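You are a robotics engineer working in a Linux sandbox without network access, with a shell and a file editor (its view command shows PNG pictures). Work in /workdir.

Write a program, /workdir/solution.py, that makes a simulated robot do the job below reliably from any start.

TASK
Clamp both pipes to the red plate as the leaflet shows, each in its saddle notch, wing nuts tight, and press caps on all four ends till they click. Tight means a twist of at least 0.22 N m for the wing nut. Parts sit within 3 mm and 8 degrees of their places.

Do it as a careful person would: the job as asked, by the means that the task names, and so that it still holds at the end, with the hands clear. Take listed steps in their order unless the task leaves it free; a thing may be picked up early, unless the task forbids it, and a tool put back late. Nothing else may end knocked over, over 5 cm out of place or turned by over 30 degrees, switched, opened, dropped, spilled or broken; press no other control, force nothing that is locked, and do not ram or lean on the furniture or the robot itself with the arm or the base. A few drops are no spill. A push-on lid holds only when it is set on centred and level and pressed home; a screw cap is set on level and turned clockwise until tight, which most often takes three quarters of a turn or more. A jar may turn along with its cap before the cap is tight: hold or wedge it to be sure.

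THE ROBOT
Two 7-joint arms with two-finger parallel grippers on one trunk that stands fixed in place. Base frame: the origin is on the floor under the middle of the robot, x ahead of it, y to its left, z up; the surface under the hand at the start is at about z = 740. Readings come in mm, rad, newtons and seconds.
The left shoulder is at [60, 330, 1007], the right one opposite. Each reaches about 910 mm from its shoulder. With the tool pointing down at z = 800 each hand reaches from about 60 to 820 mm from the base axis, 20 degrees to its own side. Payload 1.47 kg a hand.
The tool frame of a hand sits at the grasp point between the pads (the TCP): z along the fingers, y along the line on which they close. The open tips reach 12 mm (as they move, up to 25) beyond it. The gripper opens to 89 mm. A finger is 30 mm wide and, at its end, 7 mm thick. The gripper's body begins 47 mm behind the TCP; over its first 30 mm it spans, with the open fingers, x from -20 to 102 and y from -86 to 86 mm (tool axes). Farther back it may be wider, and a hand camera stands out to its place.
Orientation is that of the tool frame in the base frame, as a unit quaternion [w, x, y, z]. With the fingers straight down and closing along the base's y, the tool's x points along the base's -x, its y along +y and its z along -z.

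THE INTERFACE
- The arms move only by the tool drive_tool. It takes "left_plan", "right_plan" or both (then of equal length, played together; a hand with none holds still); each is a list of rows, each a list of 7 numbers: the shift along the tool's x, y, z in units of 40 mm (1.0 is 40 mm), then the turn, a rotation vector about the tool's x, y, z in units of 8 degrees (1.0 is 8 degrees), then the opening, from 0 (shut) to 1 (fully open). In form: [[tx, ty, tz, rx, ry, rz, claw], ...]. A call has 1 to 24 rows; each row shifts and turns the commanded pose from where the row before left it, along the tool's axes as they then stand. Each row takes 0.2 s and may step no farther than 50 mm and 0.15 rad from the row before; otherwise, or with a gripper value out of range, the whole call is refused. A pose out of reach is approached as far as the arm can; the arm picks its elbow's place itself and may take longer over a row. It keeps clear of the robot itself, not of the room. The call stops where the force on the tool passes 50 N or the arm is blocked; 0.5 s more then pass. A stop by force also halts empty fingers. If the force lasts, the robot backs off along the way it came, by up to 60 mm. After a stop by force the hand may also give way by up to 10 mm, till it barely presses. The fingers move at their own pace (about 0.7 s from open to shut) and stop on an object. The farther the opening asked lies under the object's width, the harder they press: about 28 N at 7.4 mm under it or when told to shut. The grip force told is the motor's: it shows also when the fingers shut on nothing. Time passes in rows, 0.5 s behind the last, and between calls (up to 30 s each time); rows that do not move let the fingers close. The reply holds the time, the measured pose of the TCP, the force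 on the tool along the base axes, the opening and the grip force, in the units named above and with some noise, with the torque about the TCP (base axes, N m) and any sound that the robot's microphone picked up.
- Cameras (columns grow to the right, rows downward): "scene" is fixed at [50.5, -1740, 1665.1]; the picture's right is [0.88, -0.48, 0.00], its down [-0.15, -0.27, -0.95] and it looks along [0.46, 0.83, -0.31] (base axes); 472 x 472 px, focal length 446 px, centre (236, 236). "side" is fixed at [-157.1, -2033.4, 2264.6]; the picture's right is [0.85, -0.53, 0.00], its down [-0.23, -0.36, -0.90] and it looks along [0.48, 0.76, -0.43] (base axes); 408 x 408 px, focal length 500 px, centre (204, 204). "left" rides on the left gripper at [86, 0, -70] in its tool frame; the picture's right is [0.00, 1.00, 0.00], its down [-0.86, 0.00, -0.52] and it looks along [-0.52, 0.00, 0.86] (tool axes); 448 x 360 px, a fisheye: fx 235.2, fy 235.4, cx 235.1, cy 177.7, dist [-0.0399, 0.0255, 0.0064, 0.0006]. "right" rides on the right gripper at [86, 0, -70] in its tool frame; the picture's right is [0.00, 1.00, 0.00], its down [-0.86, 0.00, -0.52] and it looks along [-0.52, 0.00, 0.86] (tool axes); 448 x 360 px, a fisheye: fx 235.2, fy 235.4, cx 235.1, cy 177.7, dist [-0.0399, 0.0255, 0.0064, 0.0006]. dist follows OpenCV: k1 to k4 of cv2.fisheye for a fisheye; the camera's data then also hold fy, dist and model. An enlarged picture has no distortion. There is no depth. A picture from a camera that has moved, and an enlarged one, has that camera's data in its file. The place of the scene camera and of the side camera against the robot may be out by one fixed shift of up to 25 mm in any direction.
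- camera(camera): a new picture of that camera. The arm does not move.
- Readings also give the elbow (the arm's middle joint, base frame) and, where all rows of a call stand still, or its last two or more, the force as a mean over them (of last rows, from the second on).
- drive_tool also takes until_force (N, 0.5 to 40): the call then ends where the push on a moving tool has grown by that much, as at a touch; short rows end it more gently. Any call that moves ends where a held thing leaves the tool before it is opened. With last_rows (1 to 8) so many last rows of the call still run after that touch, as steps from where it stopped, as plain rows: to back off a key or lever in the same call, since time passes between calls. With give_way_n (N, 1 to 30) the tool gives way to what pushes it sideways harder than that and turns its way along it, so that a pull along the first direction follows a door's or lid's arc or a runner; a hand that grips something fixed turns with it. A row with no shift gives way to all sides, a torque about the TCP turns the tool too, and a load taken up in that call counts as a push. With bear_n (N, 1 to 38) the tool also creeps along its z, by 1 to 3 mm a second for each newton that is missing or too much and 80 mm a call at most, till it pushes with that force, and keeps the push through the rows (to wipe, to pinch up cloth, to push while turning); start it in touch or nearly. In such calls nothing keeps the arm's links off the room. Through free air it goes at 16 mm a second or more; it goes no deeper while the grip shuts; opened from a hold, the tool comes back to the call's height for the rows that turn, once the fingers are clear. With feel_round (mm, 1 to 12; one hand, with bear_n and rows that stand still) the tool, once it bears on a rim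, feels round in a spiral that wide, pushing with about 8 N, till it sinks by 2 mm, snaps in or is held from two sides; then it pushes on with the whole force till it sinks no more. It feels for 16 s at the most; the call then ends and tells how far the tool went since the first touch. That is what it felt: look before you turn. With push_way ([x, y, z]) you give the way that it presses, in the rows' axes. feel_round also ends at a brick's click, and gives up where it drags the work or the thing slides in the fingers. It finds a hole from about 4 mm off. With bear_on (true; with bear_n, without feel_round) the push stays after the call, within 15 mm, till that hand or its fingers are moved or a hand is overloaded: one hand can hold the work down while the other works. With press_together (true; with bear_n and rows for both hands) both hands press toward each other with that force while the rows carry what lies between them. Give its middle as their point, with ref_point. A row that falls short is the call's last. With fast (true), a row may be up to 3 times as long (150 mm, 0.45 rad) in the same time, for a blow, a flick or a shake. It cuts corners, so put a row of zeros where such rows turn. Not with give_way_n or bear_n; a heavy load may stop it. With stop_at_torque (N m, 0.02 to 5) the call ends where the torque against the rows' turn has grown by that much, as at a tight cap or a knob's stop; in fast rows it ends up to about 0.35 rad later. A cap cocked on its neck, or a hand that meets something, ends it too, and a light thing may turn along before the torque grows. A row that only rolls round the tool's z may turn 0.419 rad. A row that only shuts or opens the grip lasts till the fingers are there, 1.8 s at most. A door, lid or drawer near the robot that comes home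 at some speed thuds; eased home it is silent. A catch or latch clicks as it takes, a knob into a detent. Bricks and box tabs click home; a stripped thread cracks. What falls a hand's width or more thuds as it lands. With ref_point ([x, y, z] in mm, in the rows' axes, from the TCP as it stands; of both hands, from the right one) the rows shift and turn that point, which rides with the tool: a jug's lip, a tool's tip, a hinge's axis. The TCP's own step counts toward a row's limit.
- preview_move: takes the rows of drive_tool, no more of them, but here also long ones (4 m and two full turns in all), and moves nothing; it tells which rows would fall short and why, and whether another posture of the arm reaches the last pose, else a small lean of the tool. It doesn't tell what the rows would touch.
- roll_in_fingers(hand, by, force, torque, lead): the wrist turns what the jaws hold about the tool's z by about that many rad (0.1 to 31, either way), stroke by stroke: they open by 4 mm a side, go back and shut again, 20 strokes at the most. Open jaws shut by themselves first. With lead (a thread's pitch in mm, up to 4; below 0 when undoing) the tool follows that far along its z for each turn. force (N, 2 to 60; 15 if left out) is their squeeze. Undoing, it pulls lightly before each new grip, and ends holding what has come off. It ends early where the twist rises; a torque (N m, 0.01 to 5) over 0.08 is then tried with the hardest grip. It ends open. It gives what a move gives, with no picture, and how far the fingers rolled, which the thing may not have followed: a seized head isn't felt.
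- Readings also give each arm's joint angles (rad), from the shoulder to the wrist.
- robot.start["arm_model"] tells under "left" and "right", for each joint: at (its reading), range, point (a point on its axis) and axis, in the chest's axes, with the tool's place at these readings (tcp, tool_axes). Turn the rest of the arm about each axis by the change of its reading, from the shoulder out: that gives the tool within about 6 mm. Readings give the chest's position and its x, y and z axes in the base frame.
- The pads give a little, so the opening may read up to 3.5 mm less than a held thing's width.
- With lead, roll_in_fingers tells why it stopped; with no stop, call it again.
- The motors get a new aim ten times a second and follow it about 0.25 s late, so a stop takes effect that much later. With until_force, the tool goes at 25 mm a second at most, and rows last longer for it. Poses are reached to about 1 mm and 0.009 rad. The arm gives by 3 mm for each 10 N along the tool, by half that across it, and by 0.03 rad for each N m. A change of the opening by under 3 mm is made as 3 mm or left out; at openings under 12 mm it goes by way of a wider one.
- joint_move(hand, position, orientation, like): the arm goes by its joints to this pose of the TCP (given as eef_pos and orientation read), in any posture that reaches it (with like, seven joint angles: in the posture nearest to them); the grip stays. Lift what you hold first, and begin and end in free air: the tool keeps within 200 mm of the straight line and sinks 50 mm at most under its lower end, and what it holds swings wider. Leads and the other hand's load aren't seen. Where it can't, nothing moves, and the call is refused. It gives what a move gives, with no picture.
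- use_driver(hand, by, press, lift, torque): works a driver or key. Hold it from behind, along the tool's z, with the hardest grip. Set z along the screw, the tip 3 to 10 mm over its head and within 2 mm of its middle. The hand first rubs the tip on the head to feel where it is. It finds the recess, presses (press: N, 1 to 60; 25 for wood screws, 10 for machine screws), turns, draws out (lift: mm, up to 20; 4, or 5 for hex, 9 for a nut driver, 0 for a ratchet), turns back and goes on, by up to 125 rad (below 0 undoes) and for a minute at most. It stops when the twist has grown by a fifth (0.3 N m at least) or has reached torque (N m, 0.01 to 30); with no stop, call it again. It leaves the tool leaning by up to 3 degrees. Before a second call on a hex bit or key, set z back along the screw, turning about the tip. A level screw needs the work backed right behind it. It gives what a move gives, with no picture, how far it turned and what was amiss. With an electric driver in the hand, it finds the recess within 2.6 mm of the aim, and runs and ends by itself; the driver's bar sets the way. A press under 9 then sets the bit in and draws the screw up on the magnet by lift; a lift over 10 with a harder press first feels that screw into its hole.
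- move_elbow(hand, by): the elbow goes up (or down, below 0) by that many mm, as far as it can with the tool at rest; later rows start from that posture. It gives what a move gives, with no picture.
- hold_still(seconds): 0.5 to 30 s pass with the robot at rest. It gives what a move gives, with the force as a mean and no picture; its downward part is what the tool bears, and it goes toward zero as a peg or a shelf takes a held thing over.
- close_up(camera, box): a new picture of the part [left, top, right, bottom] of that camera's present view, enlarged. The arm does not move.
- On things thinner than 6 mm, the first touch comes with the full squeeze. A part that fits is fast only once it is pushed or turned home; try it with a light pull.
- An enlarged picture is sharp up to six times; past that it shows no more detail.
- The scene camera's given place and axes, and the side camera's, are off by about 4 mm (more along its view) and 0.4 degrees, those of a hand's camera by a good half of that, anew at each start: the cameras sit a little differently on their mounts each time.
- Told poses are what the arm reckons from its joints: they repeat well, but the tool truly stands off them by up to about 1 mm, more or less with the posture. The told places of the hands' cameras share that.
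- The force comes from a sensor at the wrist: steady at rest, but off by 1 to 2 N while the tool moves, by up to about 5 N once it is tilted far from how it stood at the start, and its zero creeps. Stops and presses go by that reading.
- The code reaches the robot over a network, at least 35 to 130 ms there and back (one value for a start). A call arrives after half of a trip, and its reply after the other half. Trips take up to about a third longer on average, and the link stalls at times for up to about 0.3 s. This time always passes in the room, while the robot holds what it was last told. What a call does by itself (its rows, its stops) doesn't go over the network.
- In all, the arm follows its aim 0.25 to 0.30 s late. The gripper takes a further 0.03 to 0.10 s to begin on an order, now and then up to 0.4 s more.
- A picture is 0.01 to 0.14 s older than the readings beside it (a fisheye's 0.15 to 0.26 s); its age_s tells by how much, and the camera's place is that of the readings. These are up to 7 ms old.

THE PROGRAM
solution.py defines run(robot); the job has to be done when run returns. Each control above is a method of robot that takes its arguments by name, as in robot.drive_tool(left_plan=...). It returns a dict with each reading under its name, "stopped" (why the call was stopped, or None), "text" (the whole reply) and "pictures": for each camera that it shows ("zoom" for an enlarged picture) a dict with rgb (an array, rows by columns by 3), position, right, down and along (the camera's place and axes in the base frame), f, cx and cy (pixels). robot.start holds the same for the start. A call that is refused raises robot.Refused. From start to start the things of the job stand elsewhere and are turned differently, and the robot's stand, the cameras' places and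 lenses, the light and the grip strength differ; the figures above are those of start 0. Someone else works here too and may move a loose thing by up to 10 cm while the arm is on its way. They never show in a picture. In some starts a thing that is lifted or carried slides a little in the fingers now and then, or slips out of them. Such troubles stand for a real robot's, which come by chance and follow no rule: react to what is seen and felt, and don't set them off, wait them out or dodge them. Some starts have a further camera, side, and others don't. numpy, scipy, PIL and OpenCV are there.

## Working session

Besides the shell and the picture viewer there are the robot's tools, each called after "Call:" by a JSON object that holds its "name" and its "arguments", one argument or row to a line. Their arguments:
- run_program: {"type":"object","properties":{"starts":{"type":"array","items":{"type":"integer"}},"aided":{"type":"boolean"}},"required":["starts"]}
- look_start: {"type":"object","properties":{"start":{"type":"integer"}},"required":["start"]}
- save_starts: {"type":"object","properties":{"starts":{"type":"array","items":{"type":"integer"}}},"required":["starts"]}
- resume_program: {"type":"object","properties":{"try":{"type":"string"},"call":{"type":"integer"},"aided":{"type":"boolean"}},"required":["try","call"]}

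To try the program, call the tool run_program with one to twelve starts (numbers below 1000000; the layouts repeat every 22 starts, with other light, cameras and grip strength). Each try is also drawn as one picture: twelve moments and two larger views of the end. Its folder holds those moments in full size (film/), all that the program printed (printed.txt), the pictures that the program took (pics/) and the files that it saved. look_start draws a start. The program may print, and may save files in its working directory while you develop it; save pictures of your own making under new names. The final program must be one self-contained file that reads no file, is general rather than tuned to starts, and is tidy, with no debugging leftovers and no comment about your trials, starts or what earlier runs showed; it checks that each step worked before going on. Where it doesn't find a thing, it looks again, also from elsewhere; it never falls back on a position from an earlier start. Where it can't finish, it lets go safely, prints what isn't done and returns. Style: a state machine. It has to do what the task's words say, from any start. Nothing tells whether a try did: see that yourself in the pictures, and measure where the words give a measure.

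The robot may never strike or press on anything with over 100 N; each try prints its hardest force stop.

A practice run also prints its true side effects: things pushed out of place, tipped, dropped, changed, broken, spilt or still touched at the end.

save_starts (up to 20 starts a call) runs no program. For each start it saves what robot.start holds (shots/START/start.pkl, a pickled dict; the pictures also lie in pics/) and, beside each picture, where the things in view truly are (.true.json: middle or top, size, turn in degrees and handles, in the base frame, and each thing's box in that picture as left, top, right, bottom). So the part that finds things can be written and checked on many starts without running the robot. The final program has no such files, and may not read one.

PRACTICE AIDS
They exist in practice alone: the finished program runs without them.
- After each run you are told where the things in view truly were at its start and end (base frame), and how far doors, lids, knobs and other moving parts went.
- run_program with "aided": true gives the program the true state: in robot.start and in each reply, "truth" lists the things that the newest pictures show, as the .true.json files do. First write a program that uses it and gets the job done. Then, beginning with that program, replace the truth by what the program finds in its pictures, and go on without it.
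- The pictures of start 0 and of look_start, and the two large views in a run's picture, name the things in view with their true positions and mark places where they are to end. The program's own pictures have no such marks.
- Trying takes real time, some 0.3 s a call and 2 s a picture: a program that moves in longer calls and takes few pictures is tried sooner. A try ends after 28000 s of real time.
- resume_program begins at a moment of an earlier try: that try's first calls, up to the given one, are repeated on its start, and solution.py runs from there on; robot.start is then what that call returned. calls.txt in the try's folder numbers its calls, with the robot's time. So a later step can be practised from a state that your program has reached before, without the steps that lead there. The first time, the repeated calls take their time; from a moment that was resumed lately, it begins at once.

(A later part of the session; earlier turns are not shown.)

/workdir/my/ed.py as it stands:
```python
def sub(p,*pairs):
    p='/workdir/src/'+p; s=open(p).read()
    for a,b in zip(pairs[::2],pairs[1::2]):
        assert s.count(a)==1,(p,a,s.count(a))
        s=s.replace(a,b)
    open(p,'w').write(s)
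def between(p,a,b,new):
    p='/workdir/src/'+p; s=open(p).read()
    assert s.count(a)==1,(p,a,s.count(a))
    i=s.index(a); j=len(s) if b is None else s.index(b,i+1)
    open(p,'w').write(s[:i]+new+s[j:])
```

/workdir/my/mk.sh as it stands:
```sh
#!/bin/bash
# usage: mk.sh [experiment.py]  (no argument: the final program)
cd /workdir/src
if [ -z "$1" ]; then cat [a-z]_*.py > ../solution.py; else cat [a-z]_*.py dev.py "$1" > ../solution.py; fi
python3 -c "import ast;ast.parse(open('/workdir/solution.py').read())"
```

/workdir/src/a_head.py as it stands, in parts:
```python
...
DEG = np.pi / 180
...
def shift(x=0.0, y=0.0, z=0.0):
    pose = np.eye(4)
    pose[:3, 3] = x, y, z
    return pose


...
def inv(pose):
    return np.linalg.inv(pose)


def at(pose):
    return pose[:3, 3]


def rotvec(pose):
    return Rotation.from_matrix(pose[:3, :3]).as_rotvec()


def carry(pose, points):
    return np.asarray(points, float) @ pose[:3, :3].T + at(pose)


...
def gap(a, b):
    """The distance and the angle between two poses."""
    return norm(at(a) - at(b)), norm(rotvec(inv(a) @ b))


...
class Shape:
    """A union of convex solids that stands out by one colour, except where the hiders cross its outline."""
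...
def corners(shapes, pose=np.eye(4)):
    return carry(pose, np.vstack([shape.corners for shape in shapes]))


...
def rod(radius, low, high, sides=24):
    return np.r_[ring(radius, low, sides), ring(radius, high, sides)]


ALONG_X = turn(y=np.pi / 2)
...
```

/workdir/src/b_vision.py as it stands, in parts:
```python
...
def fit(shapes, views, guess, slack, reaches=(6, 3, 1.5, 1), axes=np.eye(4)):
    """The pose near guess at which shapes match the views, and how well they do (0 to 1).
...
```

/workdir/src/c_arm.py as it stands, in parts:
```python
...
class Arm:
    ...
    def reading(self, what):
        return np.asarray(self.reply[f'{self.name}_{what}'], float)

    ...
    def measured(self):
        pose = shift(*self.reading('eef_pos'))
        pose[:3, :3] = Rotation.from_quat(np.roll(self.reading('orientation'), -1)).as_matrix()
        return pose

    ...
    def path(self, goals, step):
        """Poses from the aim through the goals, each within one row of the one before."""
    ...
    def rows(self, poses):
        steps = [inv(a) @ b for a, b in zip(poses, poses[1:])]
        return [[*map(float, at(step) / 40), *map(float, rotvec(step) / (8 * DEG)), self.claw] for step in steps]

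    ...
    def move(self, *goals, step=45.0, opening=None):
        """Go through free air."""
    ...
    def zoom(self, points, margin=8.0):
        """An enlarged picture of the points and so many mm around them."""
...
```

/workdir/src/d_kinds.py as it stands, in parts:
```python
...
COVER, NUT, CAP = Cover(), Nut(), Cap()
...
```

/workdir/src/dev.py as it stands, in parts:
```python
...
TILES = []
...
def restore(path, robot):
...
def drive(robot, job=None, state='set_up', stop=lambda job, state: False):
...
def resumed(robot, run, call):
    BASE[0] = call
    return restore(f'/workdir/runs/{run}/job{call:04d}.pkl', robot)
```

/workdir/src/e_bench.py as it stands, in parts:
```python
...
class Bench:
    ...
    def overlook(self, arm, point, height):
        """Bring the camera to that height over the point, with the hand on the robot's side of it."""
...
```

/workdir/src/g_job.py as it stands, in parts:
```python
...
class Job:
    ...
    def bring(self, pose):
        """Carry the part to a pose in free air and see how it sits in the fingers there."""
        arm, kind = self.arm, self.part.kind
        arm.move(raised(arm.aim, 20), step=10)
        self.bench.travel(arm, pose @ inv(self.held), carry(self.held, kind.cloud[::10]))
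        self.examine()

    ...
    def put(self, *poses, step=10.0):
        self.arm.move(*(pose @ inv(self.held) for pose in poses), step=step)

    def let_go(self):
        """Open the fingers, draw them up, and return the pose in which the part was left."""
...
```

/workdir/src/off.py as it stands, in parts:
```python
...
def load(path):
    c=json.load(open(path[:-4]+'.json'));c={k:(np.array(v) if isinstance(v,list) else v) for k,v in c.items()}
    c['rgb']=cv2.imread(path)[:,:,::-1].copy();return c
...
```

```bash
cd /workdir/src; cat g_job.py dev.py x5.py x6.py off.py t.py
```

```text
# ---------------------------------------------------------------- the job

# The doubt in a part's shift and turn; for a held part, the third figure is along the line of sight.
ON_A_LEVEL = (6, 6, 1, 1e-6, 1e-6, 0.15)
ON_ITS_STUD = (1, 1, 4, 1e-6, 1e-6, 0.3)
HELD_FAST = (2, 0.3, 0.05, 1e-6, 1e-6, 1e-6)
SLIPPED = (5, 0.5, 2, 0.01, 0.1, 0.01)

WOUND_UP = 125 * DEG
TIGHT = 0.45


class Job:
    """The state machine. Each state is a method that returns the name of the next one."""

    def __init__(self, robot):
        self.robot = robot
        self.bench = Bench(robot)
        self.steps = [Step(NUT, None)] + STEPS
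        self.surveys = 0
        self.troubles = 0
        self.part = None    # the part that is being worked on
        self.move = None    # what is being done with it
        self.held = None    # its pose in the tool's frame, while it is in the fingers
        self.width = 0.0
        self.strokes = 0

    @property
    def arm(self):
        return self.move.holds[0].arm

    def run(self):
        state = 'set_up'
        while state != 'end':
            state = self.advance(state)

    def advance(self, state):
        try:
            return getattr(self, state)()
        except (Trouble, self.robot.Refused) as trouble:
            print(f'{state}: {trouble}')
            self.troubles += 1
            return 'recover' if self.troubles < 6 else 'end'

    # ---- finding and taking a part

    def set_up(self):
        bench = self.bench
        for arm in bench.arms:
            arm.unwind()
        bench.acquaint(bench.left)
        bench.left.move(bench.left.home)
        bench.left.unwind()
        bench.acquaint(bench.right)
        bench.locate_leaflet(bench.right)
        return 'survey'

    def survey(self):
        self.bench.survey(self.surveys)
        self.surveys += 1
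        return 'choose'

    def choose(self):
        if not self.steps:
            return 'end'
        bench, (kind, place) = self.bench, self.steps[0]
        target = at(bench.plate if place is None else bench.plate @ place)
        parts = sorted(bench.parts(kind), key=lambda part: (not part.view, norm(part.middle - target)))
        if place is None:
            parts = [nut for nut in parts if bench.in_the_way(nut)]
            if not parts:
                self.steps.pop(0)
                return 'choose'
        if not parts:
            raise Trouble(f'no {kind.name} was found')
        for self.part in parts:
            self.move = None
            for self.move in possible_moves(bench, self.part, place):
                if not self.part.view or self.part.view.arm is not self.arm:
                    return 'inspect'
                if within_joint_limits(bench, self.part, self.move):
                    return 'take'
            if not self.part.view:
                return 'inspect'
        raise Trouble(f'no grip on the {kind.name} was found')

    def inspect(self):
        """Look at the part from close above, with the arm that is to take it."""
        bench, kind, middle = self.bench, self.part.kind, self.part.middle
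        arm = self.arm if self.move else bench.left if middle[1] > 0 else bench.right
        bench.notice(bench.overlook(arm, middle + (kind.view_ahead, 0, 0), kind.view_height), close=True)
        part = min(bench.loose, key=lambda part: norm(part.middle - middle), default=None)
        if part is None or part.kind is not kind or norm(part.middle - middle) > 25:
            raise Trouble(f'the {kind.name} is not where it was')
        view = arm.zoom(corners(kind.marks, part.pose))
        fits = [fit(kind.marks, [view], pose, ON_A_LEVEL) for pose in kind.variants(part.pose)]
        part.pose, support = max(fits, key=lambda entry: entry[1])
        if len(fits) > 1: dev_note('variants', *[entry[1] for entry in fits])
        if kind is CAP and part.pose[0, 0] < 0:
            part.pose = part.pose @ turn(z=np.pi)
        if support < 0.3:
            raise Trouble(f'the {kind.name} does not look like one from close by')
        part.view = view
        return 'choose'

    def take(self):
        bench, part, kind = self.bench, self.part, self.part.kind
        bench.call(self.arm)
        for hold in self.move.holds:
            arm, grip = hold.arm, grip_of(hold, part)
            bench.travel(arm, raised(grip.tool, 36), opening=grip.width + hold.slack)
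            if arm is self.arm:
                self.look_again(arm)
            tool = arm.plate @ inv(self.arm.plate) @ grip_of(hold, part).tool
            arm.move(raised(tool, 24))
            if arm.feel((0, 0, -24), 7, 4) > 2:
                raise Trouble(f'the fingers met something beside the {kind.name}')
            arm.grip(max(0.0, grip.width - 12))
            if not arm.holds(grip.width, 8 if kind is NUT and not NUT.stands(part.pose) else 0):
                raise Trouble(f'the fingers closed to {arm.opening:.0f} mm and do not hold the {kind.name}')
        self.arm.partner = self.move.holds[1].arm if len(self.move.holds) > 1 else None
        self.held, self.width = inv(self.arm.aim) @ part.pose, self.arm.opening
        bench.loose.remove(part)
        return self.move.state

    def look_again(self, arm):
        """With the fingers just over the part: it must still be there, and two views now fix its pose."""
        part, kind = self.part, self.part.kind
        view = arm.zoom(corners(kind.marks, part.pose))
        pose, support = fit(kind.marks, [view], part.pose, ON_A_LEVEL, (4, 2, 1))
        if support < 0.3 or gap(pose, part.pose)[0] > 4:
            raise Trouble(f'the {kind.name} has been moved')
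        part.pose, _ = fit(kind.marks, [part.view, view], part.pose, (3, 3, 2, 1e-6, 1e-6, 0.1), (3, 1.5, 1))

    # ---- with a part in the fingers

    def bring(self, pose):
        """Carry the part to a pose in free air and see how it sits in the fingers there."""
        arm, kind = self.arm, self.part.kind
        arm.move(raised(arm.aim, 20), step=10)
        self.bench.travel(arm, pose @ inv(self.held), carry(self.held, kind.cloud[::10]))
        self.examine()

    def examine(self):
        arm, kind = self.arm, self.part.kind
        if not all(each.holds(self.width) for each in filter(None, (arm, arm.partner))):
            raise Trouble(f'the {kind.name} has slipped out of the fingers')
        view = arm.zoom(corners(kind.marks, arm.aim @ self.held))
        if view.shows(corners(kind.marks, view.tool @ self.held), 0).mean() < 0.4:
            return
        x, _, z = corners(kind.marks, self.held).mean(axis=0) - at(arm.mount)
        pads = shift(z=18) @ turn(y=np.arctan2(x, z))
        marks = [shape.moved(inv(pads) @ self.held) for shape in kind.marks]
        for slack, reaches, enough in ((HELD_FAST, (2, 1, 1), 0.7), (SLIPPED, (7, 4, 2, 1, 1), 0.4)):
            moved, support = fit(marks, [view], view.tool @ pads, slack, reaches, view.tool @ pads)
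            dev_note('held', kind.name, inv(view.tool) @ moved, pads, support)
            if support > enough:
                self.held = inv(view.tool) @ moved @ inv(pads) @ self.held
                return

    def put(self, *poses, step=10.0):
        self.arm.move(*(pose @ inv(self.held) for pose in poses), step=step)

    def let_go(self):
        """Open the fingers, draw them up, and return the pose in which the part was left."""
        arms, pose = list(filter(None, (self.arm, self.arm.partner))), self.arm.aim @ self.held
        self.held = self.arm.partner = None
        for arm in arms:
            arm.grip(self.width + 9)
        for arm in arms:
            arm.move(raised(arm.aim, 45), step=15)
        return pose

    def set_down(self):
        bench, part, goal = self.bench, self.part, self.move.goal
        self.bring(raised(goal, 25))
        goal = self.arm.aim @ self.held
        level = part.kind.underside(self.move.goal)
        self.put(raised(goal, level + 4 - part.kind.underside(goal)))
        dev_note('left', self.arm.feel((0, 0, -6), 2.5, 1))
        pose = self.let_go()
        if part.kind is NUT and NUT.stands(pose):
            pose = shift(*at(pose)[:2], level) @ turn(z=heading(pose))
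            bench.park(self.arm)
        bench.loose.append(Part(part.kind, pose))
        return 'choose'

    def slide(self):
        self.put(raised(self.move.goal, 1.5), step=6)
        self.put(self.move.goal)
        self.bench.loose.append(Part(self.part.kind, self.let_go()))
        return 'choose'

    def slip_on(self):
        """Lower a saddle or a cover over its stud."""
        arm, goal = self.arm, self.move.goal
        height = STUD_TOP - at(self.steps[0].place)[2]
        self.bring(raised(goal, height + 10))
        self.put(raised(goal, height + 2))
        left = arm.feel((0, 0, -9), 4, 1)
        dev_note('enter', left, arm.reading('contact_force'))
        if left > 2:
            arm.press(10, feel_round=3)
        depth = at(arm.aim @ self.held)[2] - at(goal)[2]
        left = arm.feel((0, 0, -depth - 3), 9, 4)
        dev_note('seat', left - 3, arm.reading('contact_force'))
        if left > 6:
            raise Trouble(f'the {self.part.kind.name} sticks {left - 3:.0f} mm above its seat')
        self.let_go()
        return 'check'

    def lay_pipe(self):
        """Both hands carry the outer pipe level; one hand carries the inner pipe tipped and folds it down."""
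        arm, pipe, hold, goal = self.arm, self.part, self.move.holds[0], self.move.goal
        if arm.partner:
            self.bring(raised(goal, 50))
            self.put(raised(goal, 12))
        else:
            angles = np.linspace(4 * DEG, PIPE_TILT, 9)
            self.put(*(raised(tipped(hold, pipe, pipe.pose, angle), 2) for angle in angles))
            self.bring(raised(tipped(hold, pipe, goal), 45))
            self.put(*(raised(tipped(hold, pipe, goal, angle), 1) for angle in angles[::-1]), raised(goal, 5))
        height = at(arm.aim @ self.held)[2] - at(goal)[2]
        left = arm.feel((0, 0, -height - 4), 7, 2)
        ft(arm, f'    seat {left - 4:.1f}')
        self.let_go()
        return 'check'

    def start_nut(self):
        """Set the nut on its stud and turn it on as far as the wrist goes."""
        arm = self.arm
        goal = self.move.goal @ turn(z=WOUND_UP - arm.twist(self.move.goal @ inv(self.held)))
        self.bring(raised(goal, 12))
        self.put(raised(goal, 2))
        left = arm.feel((0, 0, -11), 3, 1)
        dev_note('nut touch', left)
        if left > 6:
            arm.press(8, feel_round=3)
        axis = shift(*at(arm.aim @ self.held))
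        arm.follow([axis @ turn(z=-angle) @ inv(axis) @ arm.aim for angle in np.linspace(0, 2 * WOUND_UP, 36)], bear_n=4)
        arm.aim = arm.measured()
        self.part.pose, self.held, self.strokes = arm.aim @ self.held, None, 0
        return 'screw'

    def screw(self):
        """Half a turn: let go of the wings, swing back, grip them again and turn."""
        arm, nut = self.arm, self.part
        arm.grip(50)
        nut.pose, support = fit(NUT.marks, [arm.zoom(corners(NUT.marks, nut.pose))], nut.pose, ON_ITS_STUD)
        height = at(nut.pose)[2] - at(arm.plate)[2] - STACK_TOP
        self.strokes += 1
        if support < 0.4 or self.strokes > 30:
            raise Trouble('the wing nut does not run down its stud')
        tool = min((grip.tool for grip in NUT.grips(nut.pose)), key=lambda tool: abs(arm.twist(tool) - np.pi / 2))
        arm.roll(arm.twist(arm.aim) - arm.twist(tool))
        arm.move(tool)
        arm.grip(0)
        bearing_down = {'bear_n': 4} if height > 7.9 else {}
        free = arm.roll(np.pi, step=0.41 if height > 2.2 else 0.14, stop_at_torque=0.3, **bearing_down)
        if self.strokes < 3: dev_note('height', height)
        nut.pose = arm.aim @ inv(tool) @ nut.pose
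        if not free and height > 2.5:
            raise Trouble(f'the wing nut binds {height:.0f} mm above the cover plate')
        if not free: dev_note('strokes', self.strokes, height)
        return 'screw' if free else 'tighten'

    def tighten(self):
        arm, nut = self.arm, self.part
        self.held, self.width = inv(arm.aim) @ nut.pose, 25.0
        for _ in range(12):
            arm.roll(4 * DEG, step=0.04)
            dev_note(arm.reading('ft_torque')[2], arm.opening)
            if arm.reading('ft_torque')[2] > TIGHT or arm.opening > 7 and arm.reading('ft_torque')[2] > TIGHT / 1.5:
                self.move = self.move._replace(goal=self.let_go())
                return 'check'
        raise Trouble('the wing nut does not get tight')

    def press_cap(self):
        arm, goal = self.arm, self.move.goal
        pipe = next(part for part in self.bench.mounted if part.kind in (INNER, OUTER)
                    and abs(part.kind.half_span - abs(at(self.steps[0].place)[1])) < 1)
        self.bring(goal @ shift(-21))
        hexagon = Shape('yellow', [carry(ALONG_X, rod(12.7, -7.5, 7.5, 6))], [carry(ALONG_X, rod(8, 7.5, 60))])
        guess = goal @ shift(18)
        seen, support = fit([hexagon], [arm.zoom(corners([hexagon], guess))], guess, (2, 2, 0.1, 1e-6, 1e-6, 1e-6), (3, 1.5, 1))
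        dev_note('hexagon', seen, guess, support)
        goal = seen @ shift(-18)
        self.put(goal @ shift(-15))
        for k in range(9):
            left = arm.feel(goal[:3, 0] * 2.5, 30, 1)
            txt = arm.reply['text']
            print('   ', round(left, 1), at(inv(goal) @ arm.measured() @ self.held), arm.reading('contact_force'), txt[txt.index('chest axes'):].split('\n')[1:], [k for k in arm.reply if k[:4] not in ('left', 'righ', 'ches')])
            if left or arm.reading('contact_force')[0] < -30: break
        self.examine()
        self.let_go()
        return 'check'

    def check(self):
        bench, arm, kind, goal = self.bench, self.arm, self.part.kind, self.move.goal
        middle = corners(kind.marks, goal).mean(axis=0)
        bench.overlook(arm, middle + (kind.view_ahead, 0, 0), kind.view_height + 40)
        pose, support = fit(kind.marks, [arm.zoom(corners(kind.marks, goal))], goal, ON_A_LEVEL)
        distance, angle = gap(pose, goal)
        dev_note('check', kind.name, pose, goal, support)
        if support < 0.3 or distance > 2.5 or angle > 5 * DEG:
            raise Trouble(f'the {kind.name} is not in its place')
        bench.mounted.append(Part(kind, goal))
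        self.steps.pop(0)
        self.troubles = 0
        return 'choose'

    def recover(self):
        if self.held is not None:
            return 'end'
        for arm in self.bench.arms:
            if not arm.parked:
                arm.grip(min(FULL_OPENING, arm.opening + 9))
        return 'survey'


def run(robot):
    Job(robot).run()


# ================================================================ DEV ONLY
import pickle, time
np.set_printoptions(precision=2, suppress=True, linewidth=170)
TILES = []
_align = align
def tile(view, items, label=''):
    im = np.ascontiguousarray(view.rgb[:, :, ::-1])
    for shape, seen in items:
        p, n = silhouette(view, shape, seen)
        ok = view.shows(carry(view.pose @ seen, p), 0.7) if shape.colour != 'dark' else np.ones(len(p), bool)
        for q, o in zip(view.pixels(carry(seen, p)), ok):
            cv2.circle(im, tuple(np.round(q * 4).astype(int)), 3, (255, 0, 255) if o else (255, 128, 0), -1, cv2.LINE_AA, 2)
    cv2.putText(im, f'{len(TILES)} {label}', (3, 15), 0, 0.5, (0, 255, 255), 1)
    TILES.append(im)
def align(sightings, placing, slack, reaches):
    x, s = _align(sightings, placing, slack, reaches)
    by = {}
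    for (v, sh), seen in zip(sightings, placing(x)):
        by.setdefault(id(v), (v, []))[1].append((sh, seen))
    for v, items in by.values():
        tile(v, items, f'{s:.2f}')
    return x, s
def flush(cols=5, per=20, s=0.8):
    for k in range(0, len(TILES), per):
        ims = [cv2.resize(i, None, fx=s, fy=s, interpolation=cv2.INTER_AREA) for i in TILES[k:k + per]]
        w = int(449 * s) + 1
        M = np.zeros((((len(ims) + cols - 1) // cols) * w, cols * w, 3), np.uint8)
        for j, i in enumerate(ims):
            r, c = divmod(j, cols); i = i[:w, :w]; M[r * w:r * w + i.shape[0], c * w:c * w + i.shape[1]] = i
        cv2.imwrite(f'tiles{k // per:02d}.png', M)
class Counter:
    def __init__(s, robot): s.robot = robot; s.n = 0; s.start = robot.start; s.Refused = robot.Refused
    def __getattr__(s, k):
        f = getattr(s.robot, k)
        def g(**kw):
            s.n += 1; r = f(**kw); s.last = r; return r
        return g
def snap(robot, cam, point, half, label=''):
    c = robot.start['pictures'][cam]; d = np.asarray(point) - c['position']
    u = c['cx'] + c['f'] * (d @ c['right']) / (d @ c['along']); v = c['cy'] + c['f'] * (d @ c['down']) / (d @ c['along'])
    a = max(25, half * c['f'] / norm(d))
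    im = robot.close_up(camera=cam, box=[int(max(0, u - a)), int(max(0, v - a)), int(u + a), int(v + a)])['pictures']['zoom']['rgb'][:, :, ::-1].copy()
    cv2.putText(im, f'{len(TILES)} {label}', (3, 15), 0, 0.5, (0, 255, 255), 1); TILES.append(im)
def ft(arm, label=''):
    arm.rest(0.6); r = arm.reply
    print(label, 'F', np.array(r.get(arm.name + '_mean force', r[arm.name + '_contact_force'])), 'T', np.array(r[arm.name + '_ft_torque']).round(3).tolist(), 'w', arm.opening, 'g', r[arm.name + '_grasp_force'], 'p', at(arm.measured()))
def show(T): return f'{at(T)} rv {rotvec(T) / DEG}'

import io
def _classes(): return {k: v for k, v in globals().items() if isinstance(v, (type, Kind)) and getattr(v, '__module__', None) == Trouble.__module__}
def dump(obj, path, robot):
    names = {id(v): k for k, v in _classes().items()}; names[id(robot)] = 'robot'
    memo = {}; table = []
    def enc(o):
        if id(o) in names: return ('@g', names[id(o)])
        if isinstance(o, tuple) and hasattr(o, '_fields'): return ('@n', type(o).__name__, [enc(v) for v in o])
        if isinstance(o, (list, tuple, set)): return ('@l', type(o).__name__, [enc(v) for v in o])
        if isinstance(o, dict): return ('@d', [(enc(k), enc(v)) for k, v in o.items() if k != 'pictures'])
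        if id(type(o)) in names:
            if id(o) not in memo:
                memo[id(o)] = len(table); table.append(None)
                table[memo[id(o)]] = (type(o).__name__, {k: enc({} if k == 'layers' else v) for k, v in o.__dict__.items()})
            return ('@o', memo[id(o)])
        return ('@v', o)
    root = enc(obj); pickle.dump((root, table), open(path, 'wb'))
def restore(path, robot):
    root, table = pickle.load(open(path, 'rb')); G = globals(); objs = [object.__new__(G[n]) for n, _ in table]
    def dec(e):
        if e[0] == '@g': return robot if e[1] == 'robot' else G[e[1]]
        if e[0] == '@n': return G[e[1]](*[dec(v) for v in e[2]])
        if e[0] == '@l': return {'list': list, 'tuple': tuple, 'set': set}[e[1]](dec(v) for v in e[2])
        if e[0] == '@d': return {dec(k): dec(v) for k, v in e[1]}
        if e[0] == '@o': return objs[e[1]]
        return e[1]
    for o, (_, d) in zip(objs, table): o.__dict__.update({k: dec(v) for k, v in d.items()})
    return dec(root)
COL = {'lower saddle': (255, 0, 0), 'upper saddle': (255, 255, 0), 'inner pipe': (255, 0, 255), 'outer pipe': (255, 0, 255), 'cover plate': (0, 0, 255), 'wing nut': (0, 255, 0), 'cap': (255, 255, 255)}
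def drawn(bench, v):
    im = np.ascontiguousarray(v.rgb[:, :, ::-1])
    for part in bench.loose:
        for sh in part.kind.shapes:
            p, n = silhouette(v, sh, inv(v.pose) @ part.pose)
            for q in v.project(carry(part.pose, p)): cv2.circle(im, tuple(np.round(q).astype(int)), 1, COL[part.kind.name], -1)
    for q in v.project(bench.leaflet[::7]): cv2.circle(im, tuple(np.round(q).astype(int)), 0, (0, 128, 255), -1)
    return im

import traceback
def guarded(body):
    def run(robot):
        robot = Counter(robot)
        try: body(robot)
        except Exception as e:
            tb = traceback.extract_tb(e.__traceback__); print('EXC', type(e).__name__, str(e)[:200], [f'{f.name}:{f.lineno}' for f in tb[-4:]])
        finally: flush(**FLUSH)
    return run
FLUSH = {}

def dev_note(*items):
    out = []; mats = [i for i in items if isinstance(i, np.ndarray) and i.shape == (4, 4)]
    for i in items:
        if isinstance(i, np.ndarray) and i.shape == (4, 4):
            if i is mats[0]: out.append(f'd {at(i) - at(mats[1])} r {rotvec(i @ inv(mats[1])) / DEG}' if len(mats) > 1 else show(i))
        elif isinstance(i, float): out.append(f'{i:.2f}')
        else: out.append(str(i))
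    print('   ', ' '.join(out))
def drive(robot, job=None, state='set_up', stop=lambda job, state: False):
    job = job or Job(robot); k = 0
    while state != 'end' and not stop(job, state):
        if state in ('choose',) or state not in ('set_up', 'survey', 'inspect', 'take', 'recover'):
            dump((job, state), f'job{robot.n + BASE[0]:04d}.pkl', robot)
        if state not in ('choose', 'inspect', 'check', 'screw'):
            extra = ''
            if state == 'take': extra = f"{job.part.kind.name} {at(job.part.pose).round()} {[(h.arm.name[0], h.index, h.slack, round(float(h.cost), 1)) for h in job.move.holds]} > {job.move.state} {at(job.move.goal).round()}"
            print(f'[{robot.n + BASE[0]} t{len(TILES)}] {state} {extra}')
        state = job.advance(state)
    dump((job, state), f'job{robot.n + BASE[0]:04d}.pkl', robot)
    print('STOP', robot.n + BASE[0], state, 'steps left', len(job.steps))
    return job
BASE = [0]
def resumed(robot, run, call):
    BASE[0] = call
    return restore(f'/workdir/runs/{run}/job{call:04d}.pkl', robot)
@guarded
def run(robot):
    drive(robot, stop=lambda job, state: state == 'start_nut' or job.troubles >= 2)
@guarded
def run(robot):
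    job, state = resumed(robot, '017_start0', 283)
    job.steps = STEPS[-len(job.steps):]
    drive(robot, job, state, stop=lambda job, state: job.troubles >= 1 or len(job.steps) < 3)
import glob,json,sys,os
sys.path.insert(0,'/workdir/my')
from mont import mont
for f in sorted(glob.glob('/workdir/src/[a-z]_*.py'))+['/workdir/src/dev.py']: exec(compile(open(f).read(),f,'exec'))
def load(path):
    c=json.load(open(path[:-4]+'.json'));c={k:(np.array(v) if isinstance(v,list) else v) for k,v in c.items()}
    c['rgb']=cv2.imread(path)[:,:,::-1].copy();return c
class Fake:
    opening=88.9;mount=MOUNT;grey=np.full(3,110,np.float32);plate=None
    def __init__(s,**k): s.__dict__.update(k)
    @property
    def table(s): return at(s.plate)[2]-PLATE_HEIGHT
exec(open('off.py').read())
for s in [int(a) for a in sys.argv[1:]]:
    b,views=restore(f'/workdir/runs/014_start{s}/bench.pkl',None)
    b.loose=[];t=time.time()
    for v in views[1:]: b.notice(v)
    out=[f'{s} {[len(b.parts(k)) for k in KINDS]} {time.time()-t:.0f}s']
    for step in [Step(NUT,None)]*2+STEPS:
        for it in range(3):
            t=time.time()
            cands=[p for p in b.parts(step.kind) if step.place is not None or b.in_the_way(p)]
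            if not cands: break
            part=min(cands or b.parts(step.kind),key=lambda p:norm(p.middle-(at(b.plate@step.place) if step.place is not None else at(b.plate))))
            if step.kind is CAP and part.pose[0,0]<0: part.pose=part.pose@turn(z=np.pi)
            m=next(possible_moves(b,part,step.place),None)
            if m is None: out.append(f'{step.kind.name[:3]}:NONE');b.loose.remove(part);break
            out.append(f"{step.kind.name[:3]}:{''.join(h.arm.name[0].upper()+str(h.index)+'c%.0f'%h.cost for h in m.holds)}"+('' if m.state not in('set_down','slide') else f'>{m.state[:2]}{at(m.goal)[:2].round().astype(int).tolist()}')+(f'({time.time()-t:.0f}s)' if time.time()-t>3 else ''))
            if m.state in('set_down','slide'):
                part.pose=m.goal
                if step.kind is NUT and m.goal[2,2]>.8: part.pose=shift(*at(m.goal)[:2],corners(NUT.shapes,m.goal)[:,2].min())
                if step.place is None: break
            else:
                b.loose.remove(part);b.mounted.append(Part(step.kind,m.goal));break
    print(' '.join(out))
```

View /workdir/start0/pics/000_scene.png

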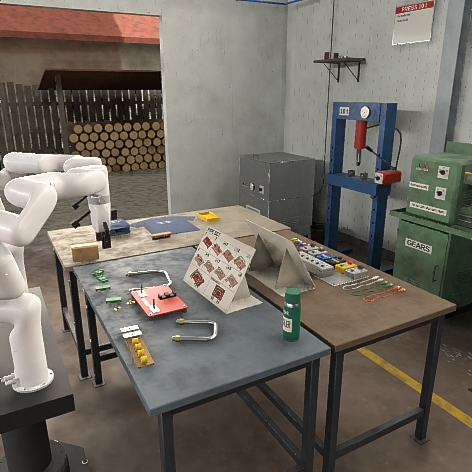

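```bash
cd /workdir/runs/021_start0; ls; tail -40 printed.txt | cut -c1-330; tail -60 calls.txt | cut -c1-200; ls pics | tail -20
```

```text
calls.txt
film
film.png
job0283.pkl
job0286.pkl
job0292.pkl
job0300.pkl
job0307.pkl
job0313.pkl
job0319.pkl
job0325.pkl
job0331.pkl
job0337.pkl
job0343.pkl
job0349.pkl
job0355.pkl
job0361.pkl
job0367.pkl
job0374.pkl
job0377.pkl
job0382.pkl
job0388.pkl
job0398.pkl
job0401.pkl
job0407.pkl
job0414.pkl
job0420.pkl
job0426.pkl
job0432.pkl
job0438.pkl
job0444.pkl
job0450.pkl
job0456.pkl
job0462.pkl
job0468.pkl
job0474.pkl
job0480.pkl
job0486.pkl
job0489.pkl
job0492.pkl
job0498.pkl
job0517.pkl
job0520.pkl
job0523.pkl
job0529.pkl
job0531.pkl
pics
printed.txt
solution.py
tiles00.png
tiles01.png
tiles02.png
    0.48 4.50
    check wing nut d [0.42 1.48 0.62] r [0.   0.   1.67] 0.77
    variants 0.99 0.70
[383 t18] take wing nut [388. -33. 749.] [('r', 6, 14, 0.0)] > set_down [428.  -9. 745.]
[388 t21] set_down 
    held wing nut d [0.55 0.   0.58] r [-0.  0.  0.] 0.99
    left 1.59
[402 t23] take wing nut [426.  -9. 739.] [('r', 1, 14, 0.0)] > start_nut [560. -84. 816.]
[407 t26] start_nut 
    nut touch 3.17
    height 6.00
    height 5.92
    strokes 11 -0.21
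[480 t37] tighten 
    0.19 3.80
    0.25 4.50
    0.33 4.50
    0.46 4.50
    check wing nut d [-0.32  1.04 -0.42] r [ 0.   -0.    1.86] 0.93
[493 t39] take cap [ 419. -280.  759.] [('r', 1, 14, 1.0)] > press_cap [471. 106. 784.]
[498 t42] press_cap 
    held cap d [ 0.09 -0.01  0.09] r [-0. -0.  0.] 0.85
    hexagon d [0.5  1.16 0.03] r [-0. -0. -0.] 0.99
    0.0 [-12.06  -0.15   0.47] [-0.7  0.2 -0.2] [] ['stopped', 'text', 't', 'pictures']
    0.0 [-10.46  -0.05   0.47] [-2.   0.8  0.1] [] ['stopped', 'text', 't', 'pictures']
    0.0 [-10.34  -0.14   0.63] [-7.9 -1.9  2.5] [] ['stopped', 'text', 't', 'pictures']
    0.0 [-10.08  -0.11   0.41] [-9.8 -1.7  2.5] [] ['stopped', 'text', 't', 'pictures']
    0.0 [-2.46 -0.29  0.57] [-0.4  0.8  0.8] [] ['stopped', 'text', 't', 'pictures']
    0.0 [-0.7   0.03  0.55] [-2.1  0.9  0.2] [] ['stopped', 'text', 't', 'pictures']
    0.0 [-0.48 -0.01  0.51] [-6.5 -0.4  1.8] [] ['stopped', 'text', 't', 'pictures']
    0.0 [-0.37  0.04  0.56] [-8.8 -1.8  3.1] [] ['stopped', 'text', 't', 'pictures']
    0.0 [-0.45  0.12  0.52] [-12.7  -3.9   6.1] [] ['stopped', 'text', 't', 'pictures']
    held cap d [-0.08  0.12 -0.06] r [-0.  0.  0.] 0.50
    held cap d [ 4.81 -0.02 -3.75] r [-0.15  7.07 -0.01] 0.53
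    short 3.10
    check cap d [-1.63  1.2  -0.44] r [-0.    0.   -0.15] 0.82
[524 t48] take cap [ 417. -323.  759.] [('r', 1, 14, 0.7)] > press_cap [471.  66. 784.]
[529 t51] press_cap 
press_cap: the right arm was stopped: stopped in row 16 (right hand): the held thing left the tool; the commanded pose is now the measured one
STOP 531 recover steps left 3
472 778.3 s drive_tool
473 779.6 s drive_tool
474 784.8 s drive_tool
475 786.2 s drive_tool
476 786.3 s close_up
477 788.7 s drive_tool
478 789.9 s drive_tool
479 791.1 s drive_tool
480 796.6 s drive_tool
481 797.6 s drive_tool
482 798.7 s drive_tool
483 799.7 s drive_tool
484 800.7 s drive_tool
485 802.0 s drive_tool
486 803.8 s drive_tool
487 807.6 s drive_tool
488 807.7 s camera
489 807.8 s close_up
490 810.5 s drive_tool
491 810.5 s camera
492 810.9 s close_up
493 811.0 s preview_move
494 813.1 s drive_tool
495 813.1 s close_up
496 814.4 s drive_tool
497 816.5 s drive_tool
498 817.7 s drive_tool
499 819.3 s drive_tool
500 824.1 s drive_tool
501 824.2 s close_up
502 824.3 s close_up
503 825.5 s drive_tool
504 826.8 s drive_tool
505 828.0 s drive_tool
506 829.2 s drive_tool
507 830.4 s drive_tool
508 831.8 s drive_tool
509 833.2 s drive_tool
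510 834.4 s drive_tool
511 835.6 s drive_tool
512 836.8 s drive_tool
513 836.9 s close_up
514 838.8 s drive_tool
515 840.6 s drive_tool
516 841.7 s hold_still
517 842.9 s drive_tool
518 844.8 s drive_tool
519 844.8 s camera
520 844.9 s close_up
521 848.4 s drive_tool
522 848.5 s camera
523 849.0 s close_up
524 849.1 s preview_move
525 851.1 s drive_tool
526 851.2 s close_up
527 852.5 s drive_tool
528 854.5 s drive_tool
529 855.5 s drive_tool
530 857.1 s drive_tool
531 860.9 s drive_tool
544_zoom.json
544_zoom.png
547_zoom.json
547_zoom.png
553_zoom.json
553_zoom.png
554_zoom.json
554_zoom.png
565_zoom.json
565_zoom.png
571_right.json
571_right.png
572_zoom.json
572_zoom.png
574_right.json
574_right.png
575_zoom.json
575_zoom.png
579_zoom.json
579_zoom.png
```

```bash
cd /workdir; cat shots/0/pics/*scene.true.json | head -c 6000
```

```text
cat: 'shots/0/pics/*scene.true.json': No such file or directory
```

```bash
cd /workdir; find shots/0 | head -30; ls pics | head; python3 - <<'E'
import json,glob
f=sorted(glob.glob('/workdir/shots/0/**/*.true.json',recursive=True))
print(f)
for x in f[:4]:
    d=json.load(open(x))
    print(x)
    for t in (d if isinstance(d,list) else d.get('things',d)): print('  ',json.dumps(t)[:300])
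    break
E
```

```text
shots/0
shots/0/start.pkl
shots/0/pics
shots/0/pics/000_scene.png
shots/0/pics/000_left.json
shots/0/pics/000_left.png
shots/0/pics/000_scene.json
shots/0/pics/000_right.png
shots/0/pics/000_side.json
shots/0/pics/000_right.json
shots/0/pics/000_side.png
[]
```

```bash
cd /workdir; python3 - <<'E'
import cv2,numpy as np
p='/workdir/runs/021_start0/pics/'
ims=[cv2.imread(p+n) for n in ['544_zoom.png','547_zoom.png','553_zoom.png','554_zoom.png','565_zoom.png','572_zoom.png','575_zoom.png','579_zoom.png']]
ims=[cv2.resize(i,(440,440)) for i in ims]
cv2.imwrite('/workdir/my/a.png',np.vstack([np.hstack(ims[:4]),np.hstack(ims[4:])]))
E
```

```text
(no output)
```

View /workdir/my/a.png

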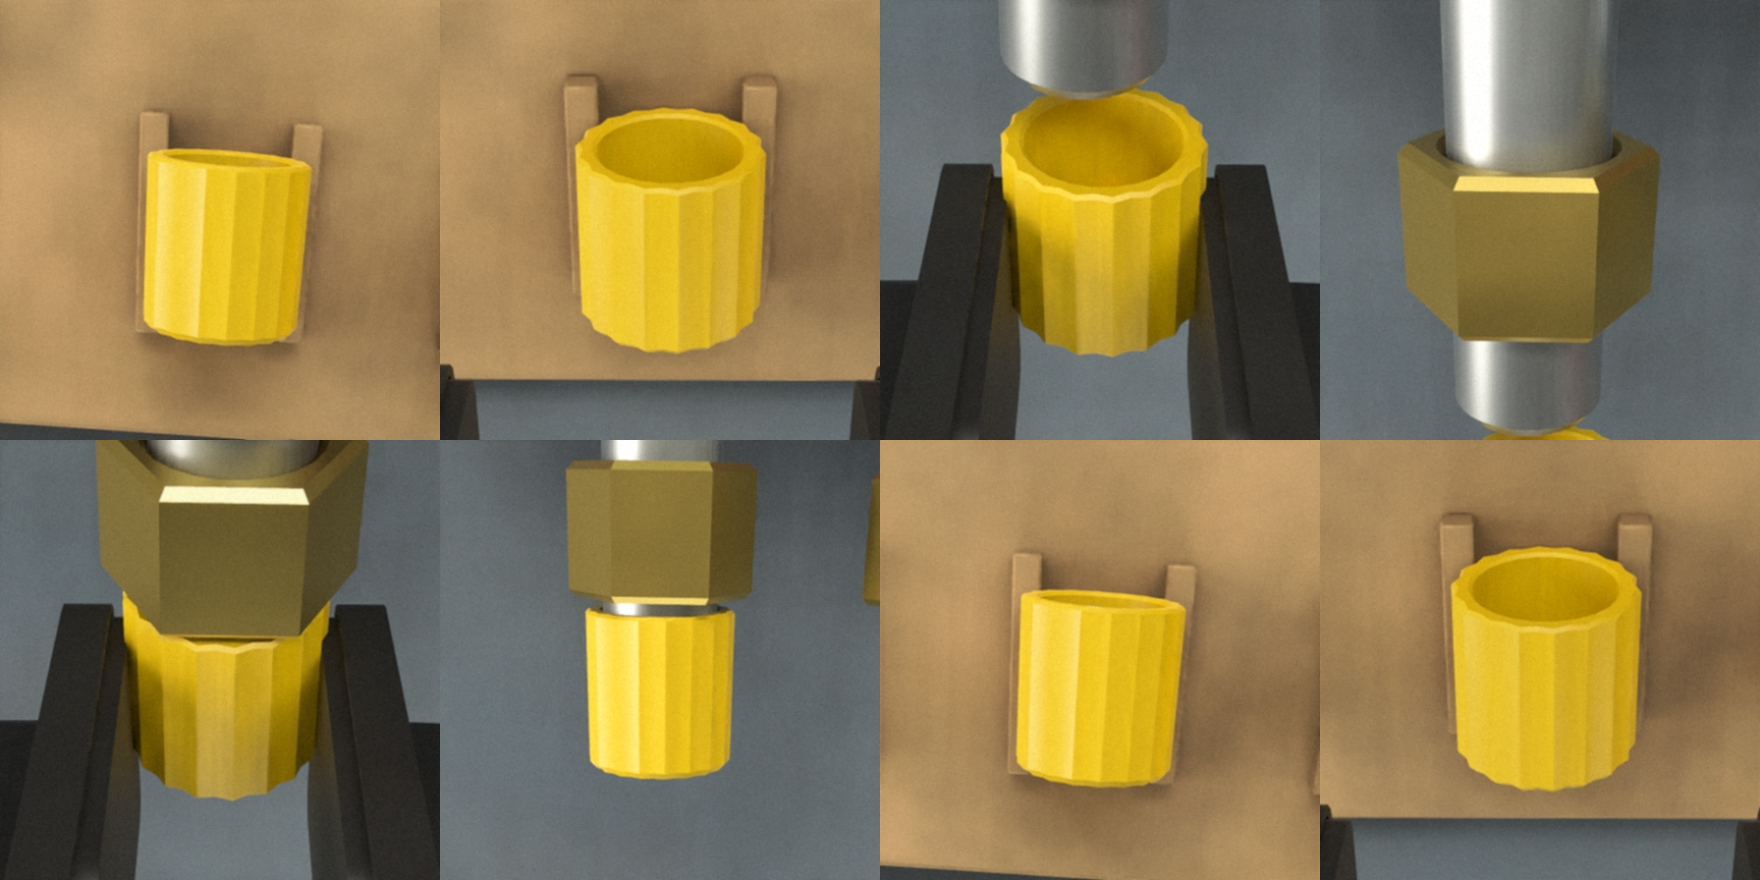

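```bash
cd /workdir/src; cat > x7.py <<'E'
def tail(arm):
    txt = arm.reply['text']; return txt[txt.index('chest axes'):].split('\n')[1:], arm.reply['stopped'], [k for k in arm.reply if k[:4] not in ('left', 'righ', 'ches', 'stop', 'text', 't', 'pict')]
@guarded
def run(robot):
    self, state = resumed(robot, '021_start0', 498)
    arm, goal = self.arm, self.move.goal
    self.bring(goal @ shift(-21))
    hexagon = Shape('yellow', [carry(ALONG_X, rod(12.7, -7.5, 7.5, 6))], [carry(ALONG_X, rod(8, 7.5, 60))])
    guess = goal @ shift(18)
    seen, support = fit([hexagon], [arm.zoom(corners([hexagon], guess))], guess, (2, 2, 0.1, 1e-6, 1e-6, 1e-6), (3, 1.5, 1))
    goal = seen @ shift(-18)
    self.put(goal @ shift(-13, 0, -0.4))
    print('call', robot.n + 498)
    way = [float(v) for v in arm.aim[:3, :3].T @ goal[:3, 0]]
    print(way)
    def rep(label):
        print(label, at(inv(goal) @ arm.measured() @ self.held), rotvec(inv(goal) @ arm.measured() @ self.held) / DEG, arm.reading('contact_force'), arm.opening, round(arm.reply['t'], 1), *tail(arm))
    for f in (6, 12, 18, 25, 32, 38):
        r = robot.drive_tool(right_plan=arm.rows([arm.aim] * 6), bear_n=f, push_way=way)
        arm.reply = r; arm.aim = arm.measured()
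        rep(f)
        if f == 6: print(r['text'])
        TILES.append(np.ascontiguousarray(arm.zoom(corners(CAP.marks, arm.aim @ self.held)).rgb[:, :, ::-1]))
    self.let_go()
    self.bench.overlook(arm, at(goal) + (0, 0, 0), 170)
    TILES.append(np.ascontiguousarray(arm.zoom(corners(CAP.marks, goal), 15).rgb[:, :, ::-1]))
E
bash /workdir/my/mk.sh x7.py
```

```text
(no output)
```

Call:
{"name": "resume_program", "arguments": {
  "try": "021_start0",
  "call": 498
}}

```text
start 0: the program ran to its end; ended at 824 s after 4 calls; force stops 0; side effects: none; picture: runs/022_start0/film.png
truly, at the start (base frame, mm): 
truly, at the end (base frame, mm): clamp half middle [561.0, -85.0, 777.0], turned 90.0 degrees; clamp half middle [560.0, 85.0, 777.0], turned 90.0 degrees; short pipe middle [554.0, 0.0, 784.0], turned -90.0 degrees; long pipe middle [574.0, 0.0, 784.0], turned -91.0 degrees; clamp half middle [561.0, -85.0, 791.0], turned 89.0 degrees; clamp half middle [561.0, 85.0, 791.0], turned -90.0 degrees; cover plate middle [560.0, 85.0, 800.0], turned 90.0 degrees; cover plate middle [560.0, -85.0, 800.0], turned 90.0 degrees; wing nut middle [560.0, -85.0, 812.0], turned 101.0 degrees; wing nut middle [560.0, 85.0, 812.0], turned -140.0 degrees; pipe cap middle [421.0, -280.0, 758.0], turned -95.0 degrees; pipe cap middle [416.0, -324.0, 758.0], turned -94.0 degrees; pipe cap middle [413.0, -368.0, 758.0], turned -94.0 degrees; pipe cap middle [411.0, -412.0, 758.0], turned -94.0 degrees; tags carton middle [440.0, 760.0, 780.0], turned 174.0 degrees; parts board middle [418.0, -299.0, 748.0], turned -94.0 degrees
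    short 15.98
EXC Trouble the cap has slipped out of the fingers ['run:1738', 'run:1776', 'bring:1465', 'examine:1470']
```

```bash
cd /workdir/runs/022_start0; ls . pics | head -30; tail -22 calls.txt; cat printed.txt
```

```text
.:
calls.txt
film
film.png
printed.txt
solution.py
481 795.5 s drive_tool
482 796.5 s drive_tool
483 797.6 s drive_tool
484 798.6 s drive_tool
485 799.6 s drive_tool
486 801.4 s drive_tool
487 805.3 s drive_tool
488 805.3 s camera
489 805.4 s close_up
490 808.1 s drive_tool
491 808.2 s camera
492 808.5 s close_up
493 808.7 s preview_move
494 810.7 s drive_tool
495 810.8 s close_up
496 812.1 s drive_tool
497 814.1 s drive_tool
498 815.1 s drive_tool
499 816.7 s drive_tool
500 817.8 s hold_still
501 819.2 s drive_tool
502 824.1 s drive_tool
    short 15.98
EXC Trouble the cap has slipped out of the fingers ['run:1738', 'run:1776', 'bring:1465', 'examine:1470']ls: cannot access 'pics': No such file or directory
```

View /workdir/runs/022_start0/film.png

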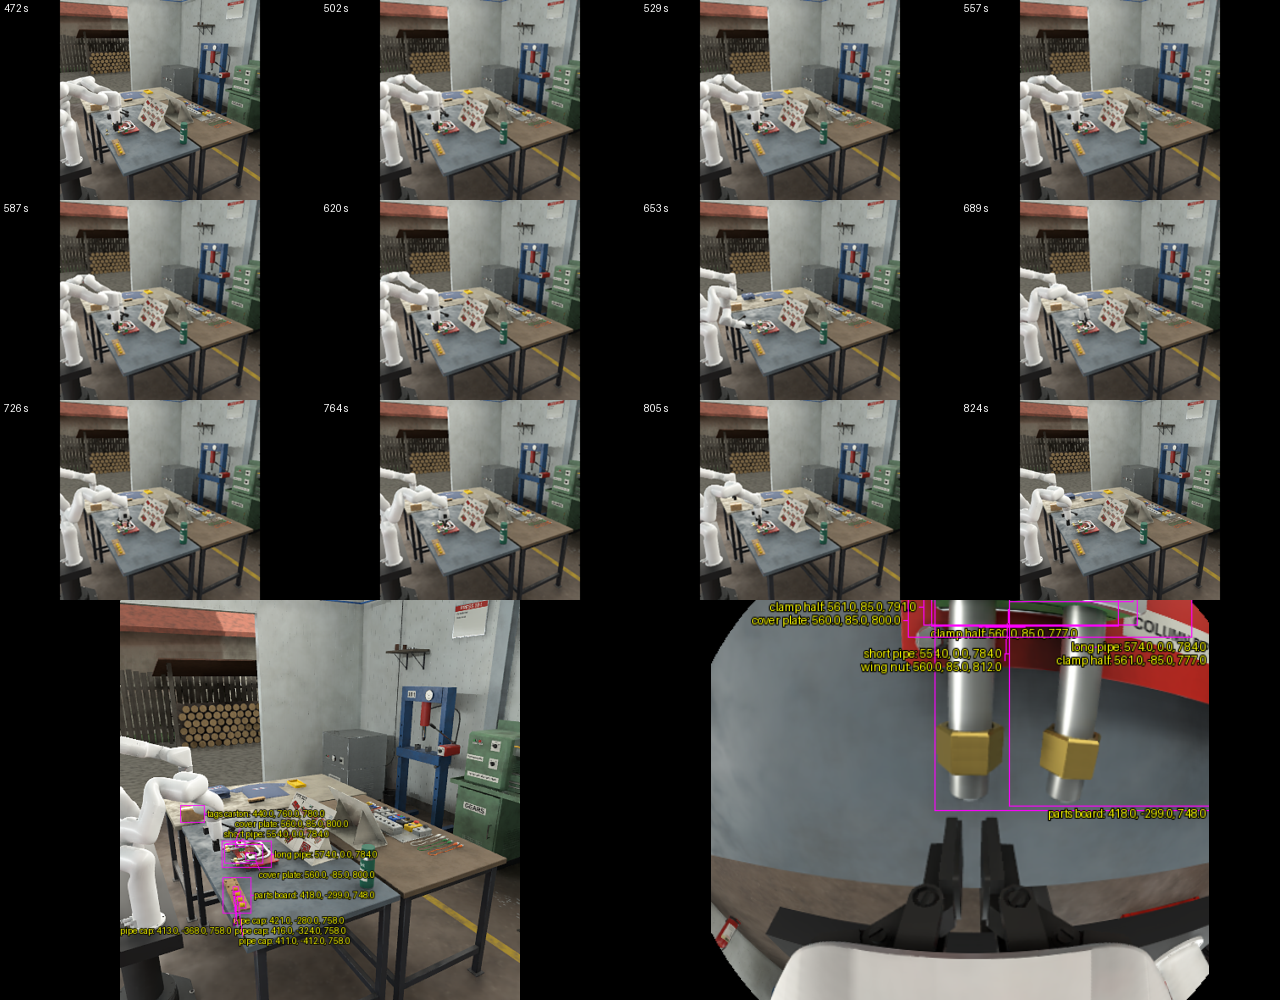

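```bash
cd /workdir/src; python3 - <<'E'
import sys; sys.path.insert(0,'/workdir/my')
from ed import *
sub('dev.py',"    return restore(f'/workdir/runs/{run}/job{call:04d}.pkl', robot)","""    job, state = restore(f'/workdir/runs/{run}/job{call:04d}.pkl', robot)
    for arm in job.bench.arms:
        arm.reply = robot.start
        if gap(arm.aim, arm.measured())[0] > 1: print('resumed off by', arm.name, gap(arm.aim, arm.measured())[0]); arm.aim = arm.measured()
    return job, state""")
sub('x7.py',"""    self, state = resumed(robot, '021_start0', 498)
""","""    self, state = resumed(robot, '021_start0', 489)
    drive(robot, self, state, stop=lambda job, state: state == 'press_cap')
""","robot.n + 498","robot.n + 489")
E
bash /workdir/my/mk.sh x7.py
```

```text
(no output)
```

Call:
{"name": "resume_program", "arguments": {
  "try": "021_start0",
  "call": 489
}}

```text
start 0: the program ran to its end; ended at 816 s after 30 calls; force stops 0; side effects: none; picture: runs/023_start0/film.png
truly, at the start (base frame, mm): 
truly, at the end (base frame, mm): clamp half middle [561.0, -85.0, 777.0], turned 90.0 degrees; clamp half middle [560.0, 85.0, 777.0], turned 90.0 degrees; short pipe middle [554.0, 0.0, 784.0], turned -90.0 degrees; long pipe middle [574.0, 0.0, 784.0], turned -91.0 degrees; clamp half middle [561.0, -85.0, 792.0], turned 90.0 degrees; clamp half middle [561.0, 85.0, 791.0], turned -90.0 degrees; cover plate middle [560.0, 85.0, 800.0], turned 90.0 degrees; cover plate middle [559.0, -85.0, 801.0], turned 90.0 degrees; wing nut middle [474.0, 55.0, 747.0], turned 138.0 degrees; wing nut middle [560.0, 85.0, 812.0], turned -140.0 degrees; pipe cap middle [419.0, -281.0, 758.0], turned -94.0 degrees; pipe cap middle [416.0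, -324.0, 758.0], turned -94.0 degrees; pipe cap middle [413.0, -368.0, 758.0], turned -94.0 degrees; pipe cap middle [411.0, -412.0, 758.0], turned -94.0 degrees; parts board middle [418.0, -299.0, 748.0], turned -94.0 degrees; leaflet middle [912.0, -14.0, 873.0], turned -87.0 degrees
resumed off by right 69.14031684354974
    short 308.80
    short 308.80
inspect: the right arm fell short by 309 mm
[493 t0] recover 
[494 t0] survey 
    short 141.85
    short 141.85
survey: the right arm fell short by 142 mm
[498 t0] recover 
[499 t0] survey 
    short 141.85
    short 141.85
survey: the right arm fell short by 142 mm
[503 t0] recover 
[504 t0] survey 
    short 141.85
    short 141.85
survey: the right arm fell short by 142 mm
[508 t0] recover 
[509 t0] survey 
    short 141.85
    short 141.85
survey: the right arm fell short by 142 mm
[513 t0] recover 
[514 t0] survey 
    short 141.85
    short 141.85
survey: the right arm fell short by 142 mm
STOP 518 end steps left 4
EXC LinAlgError 0-dimensional array given. Array must be at least two-dimensional ['bring:1464', 'inv:40', 'inv:663', '_assert_stacked_square:261']
```

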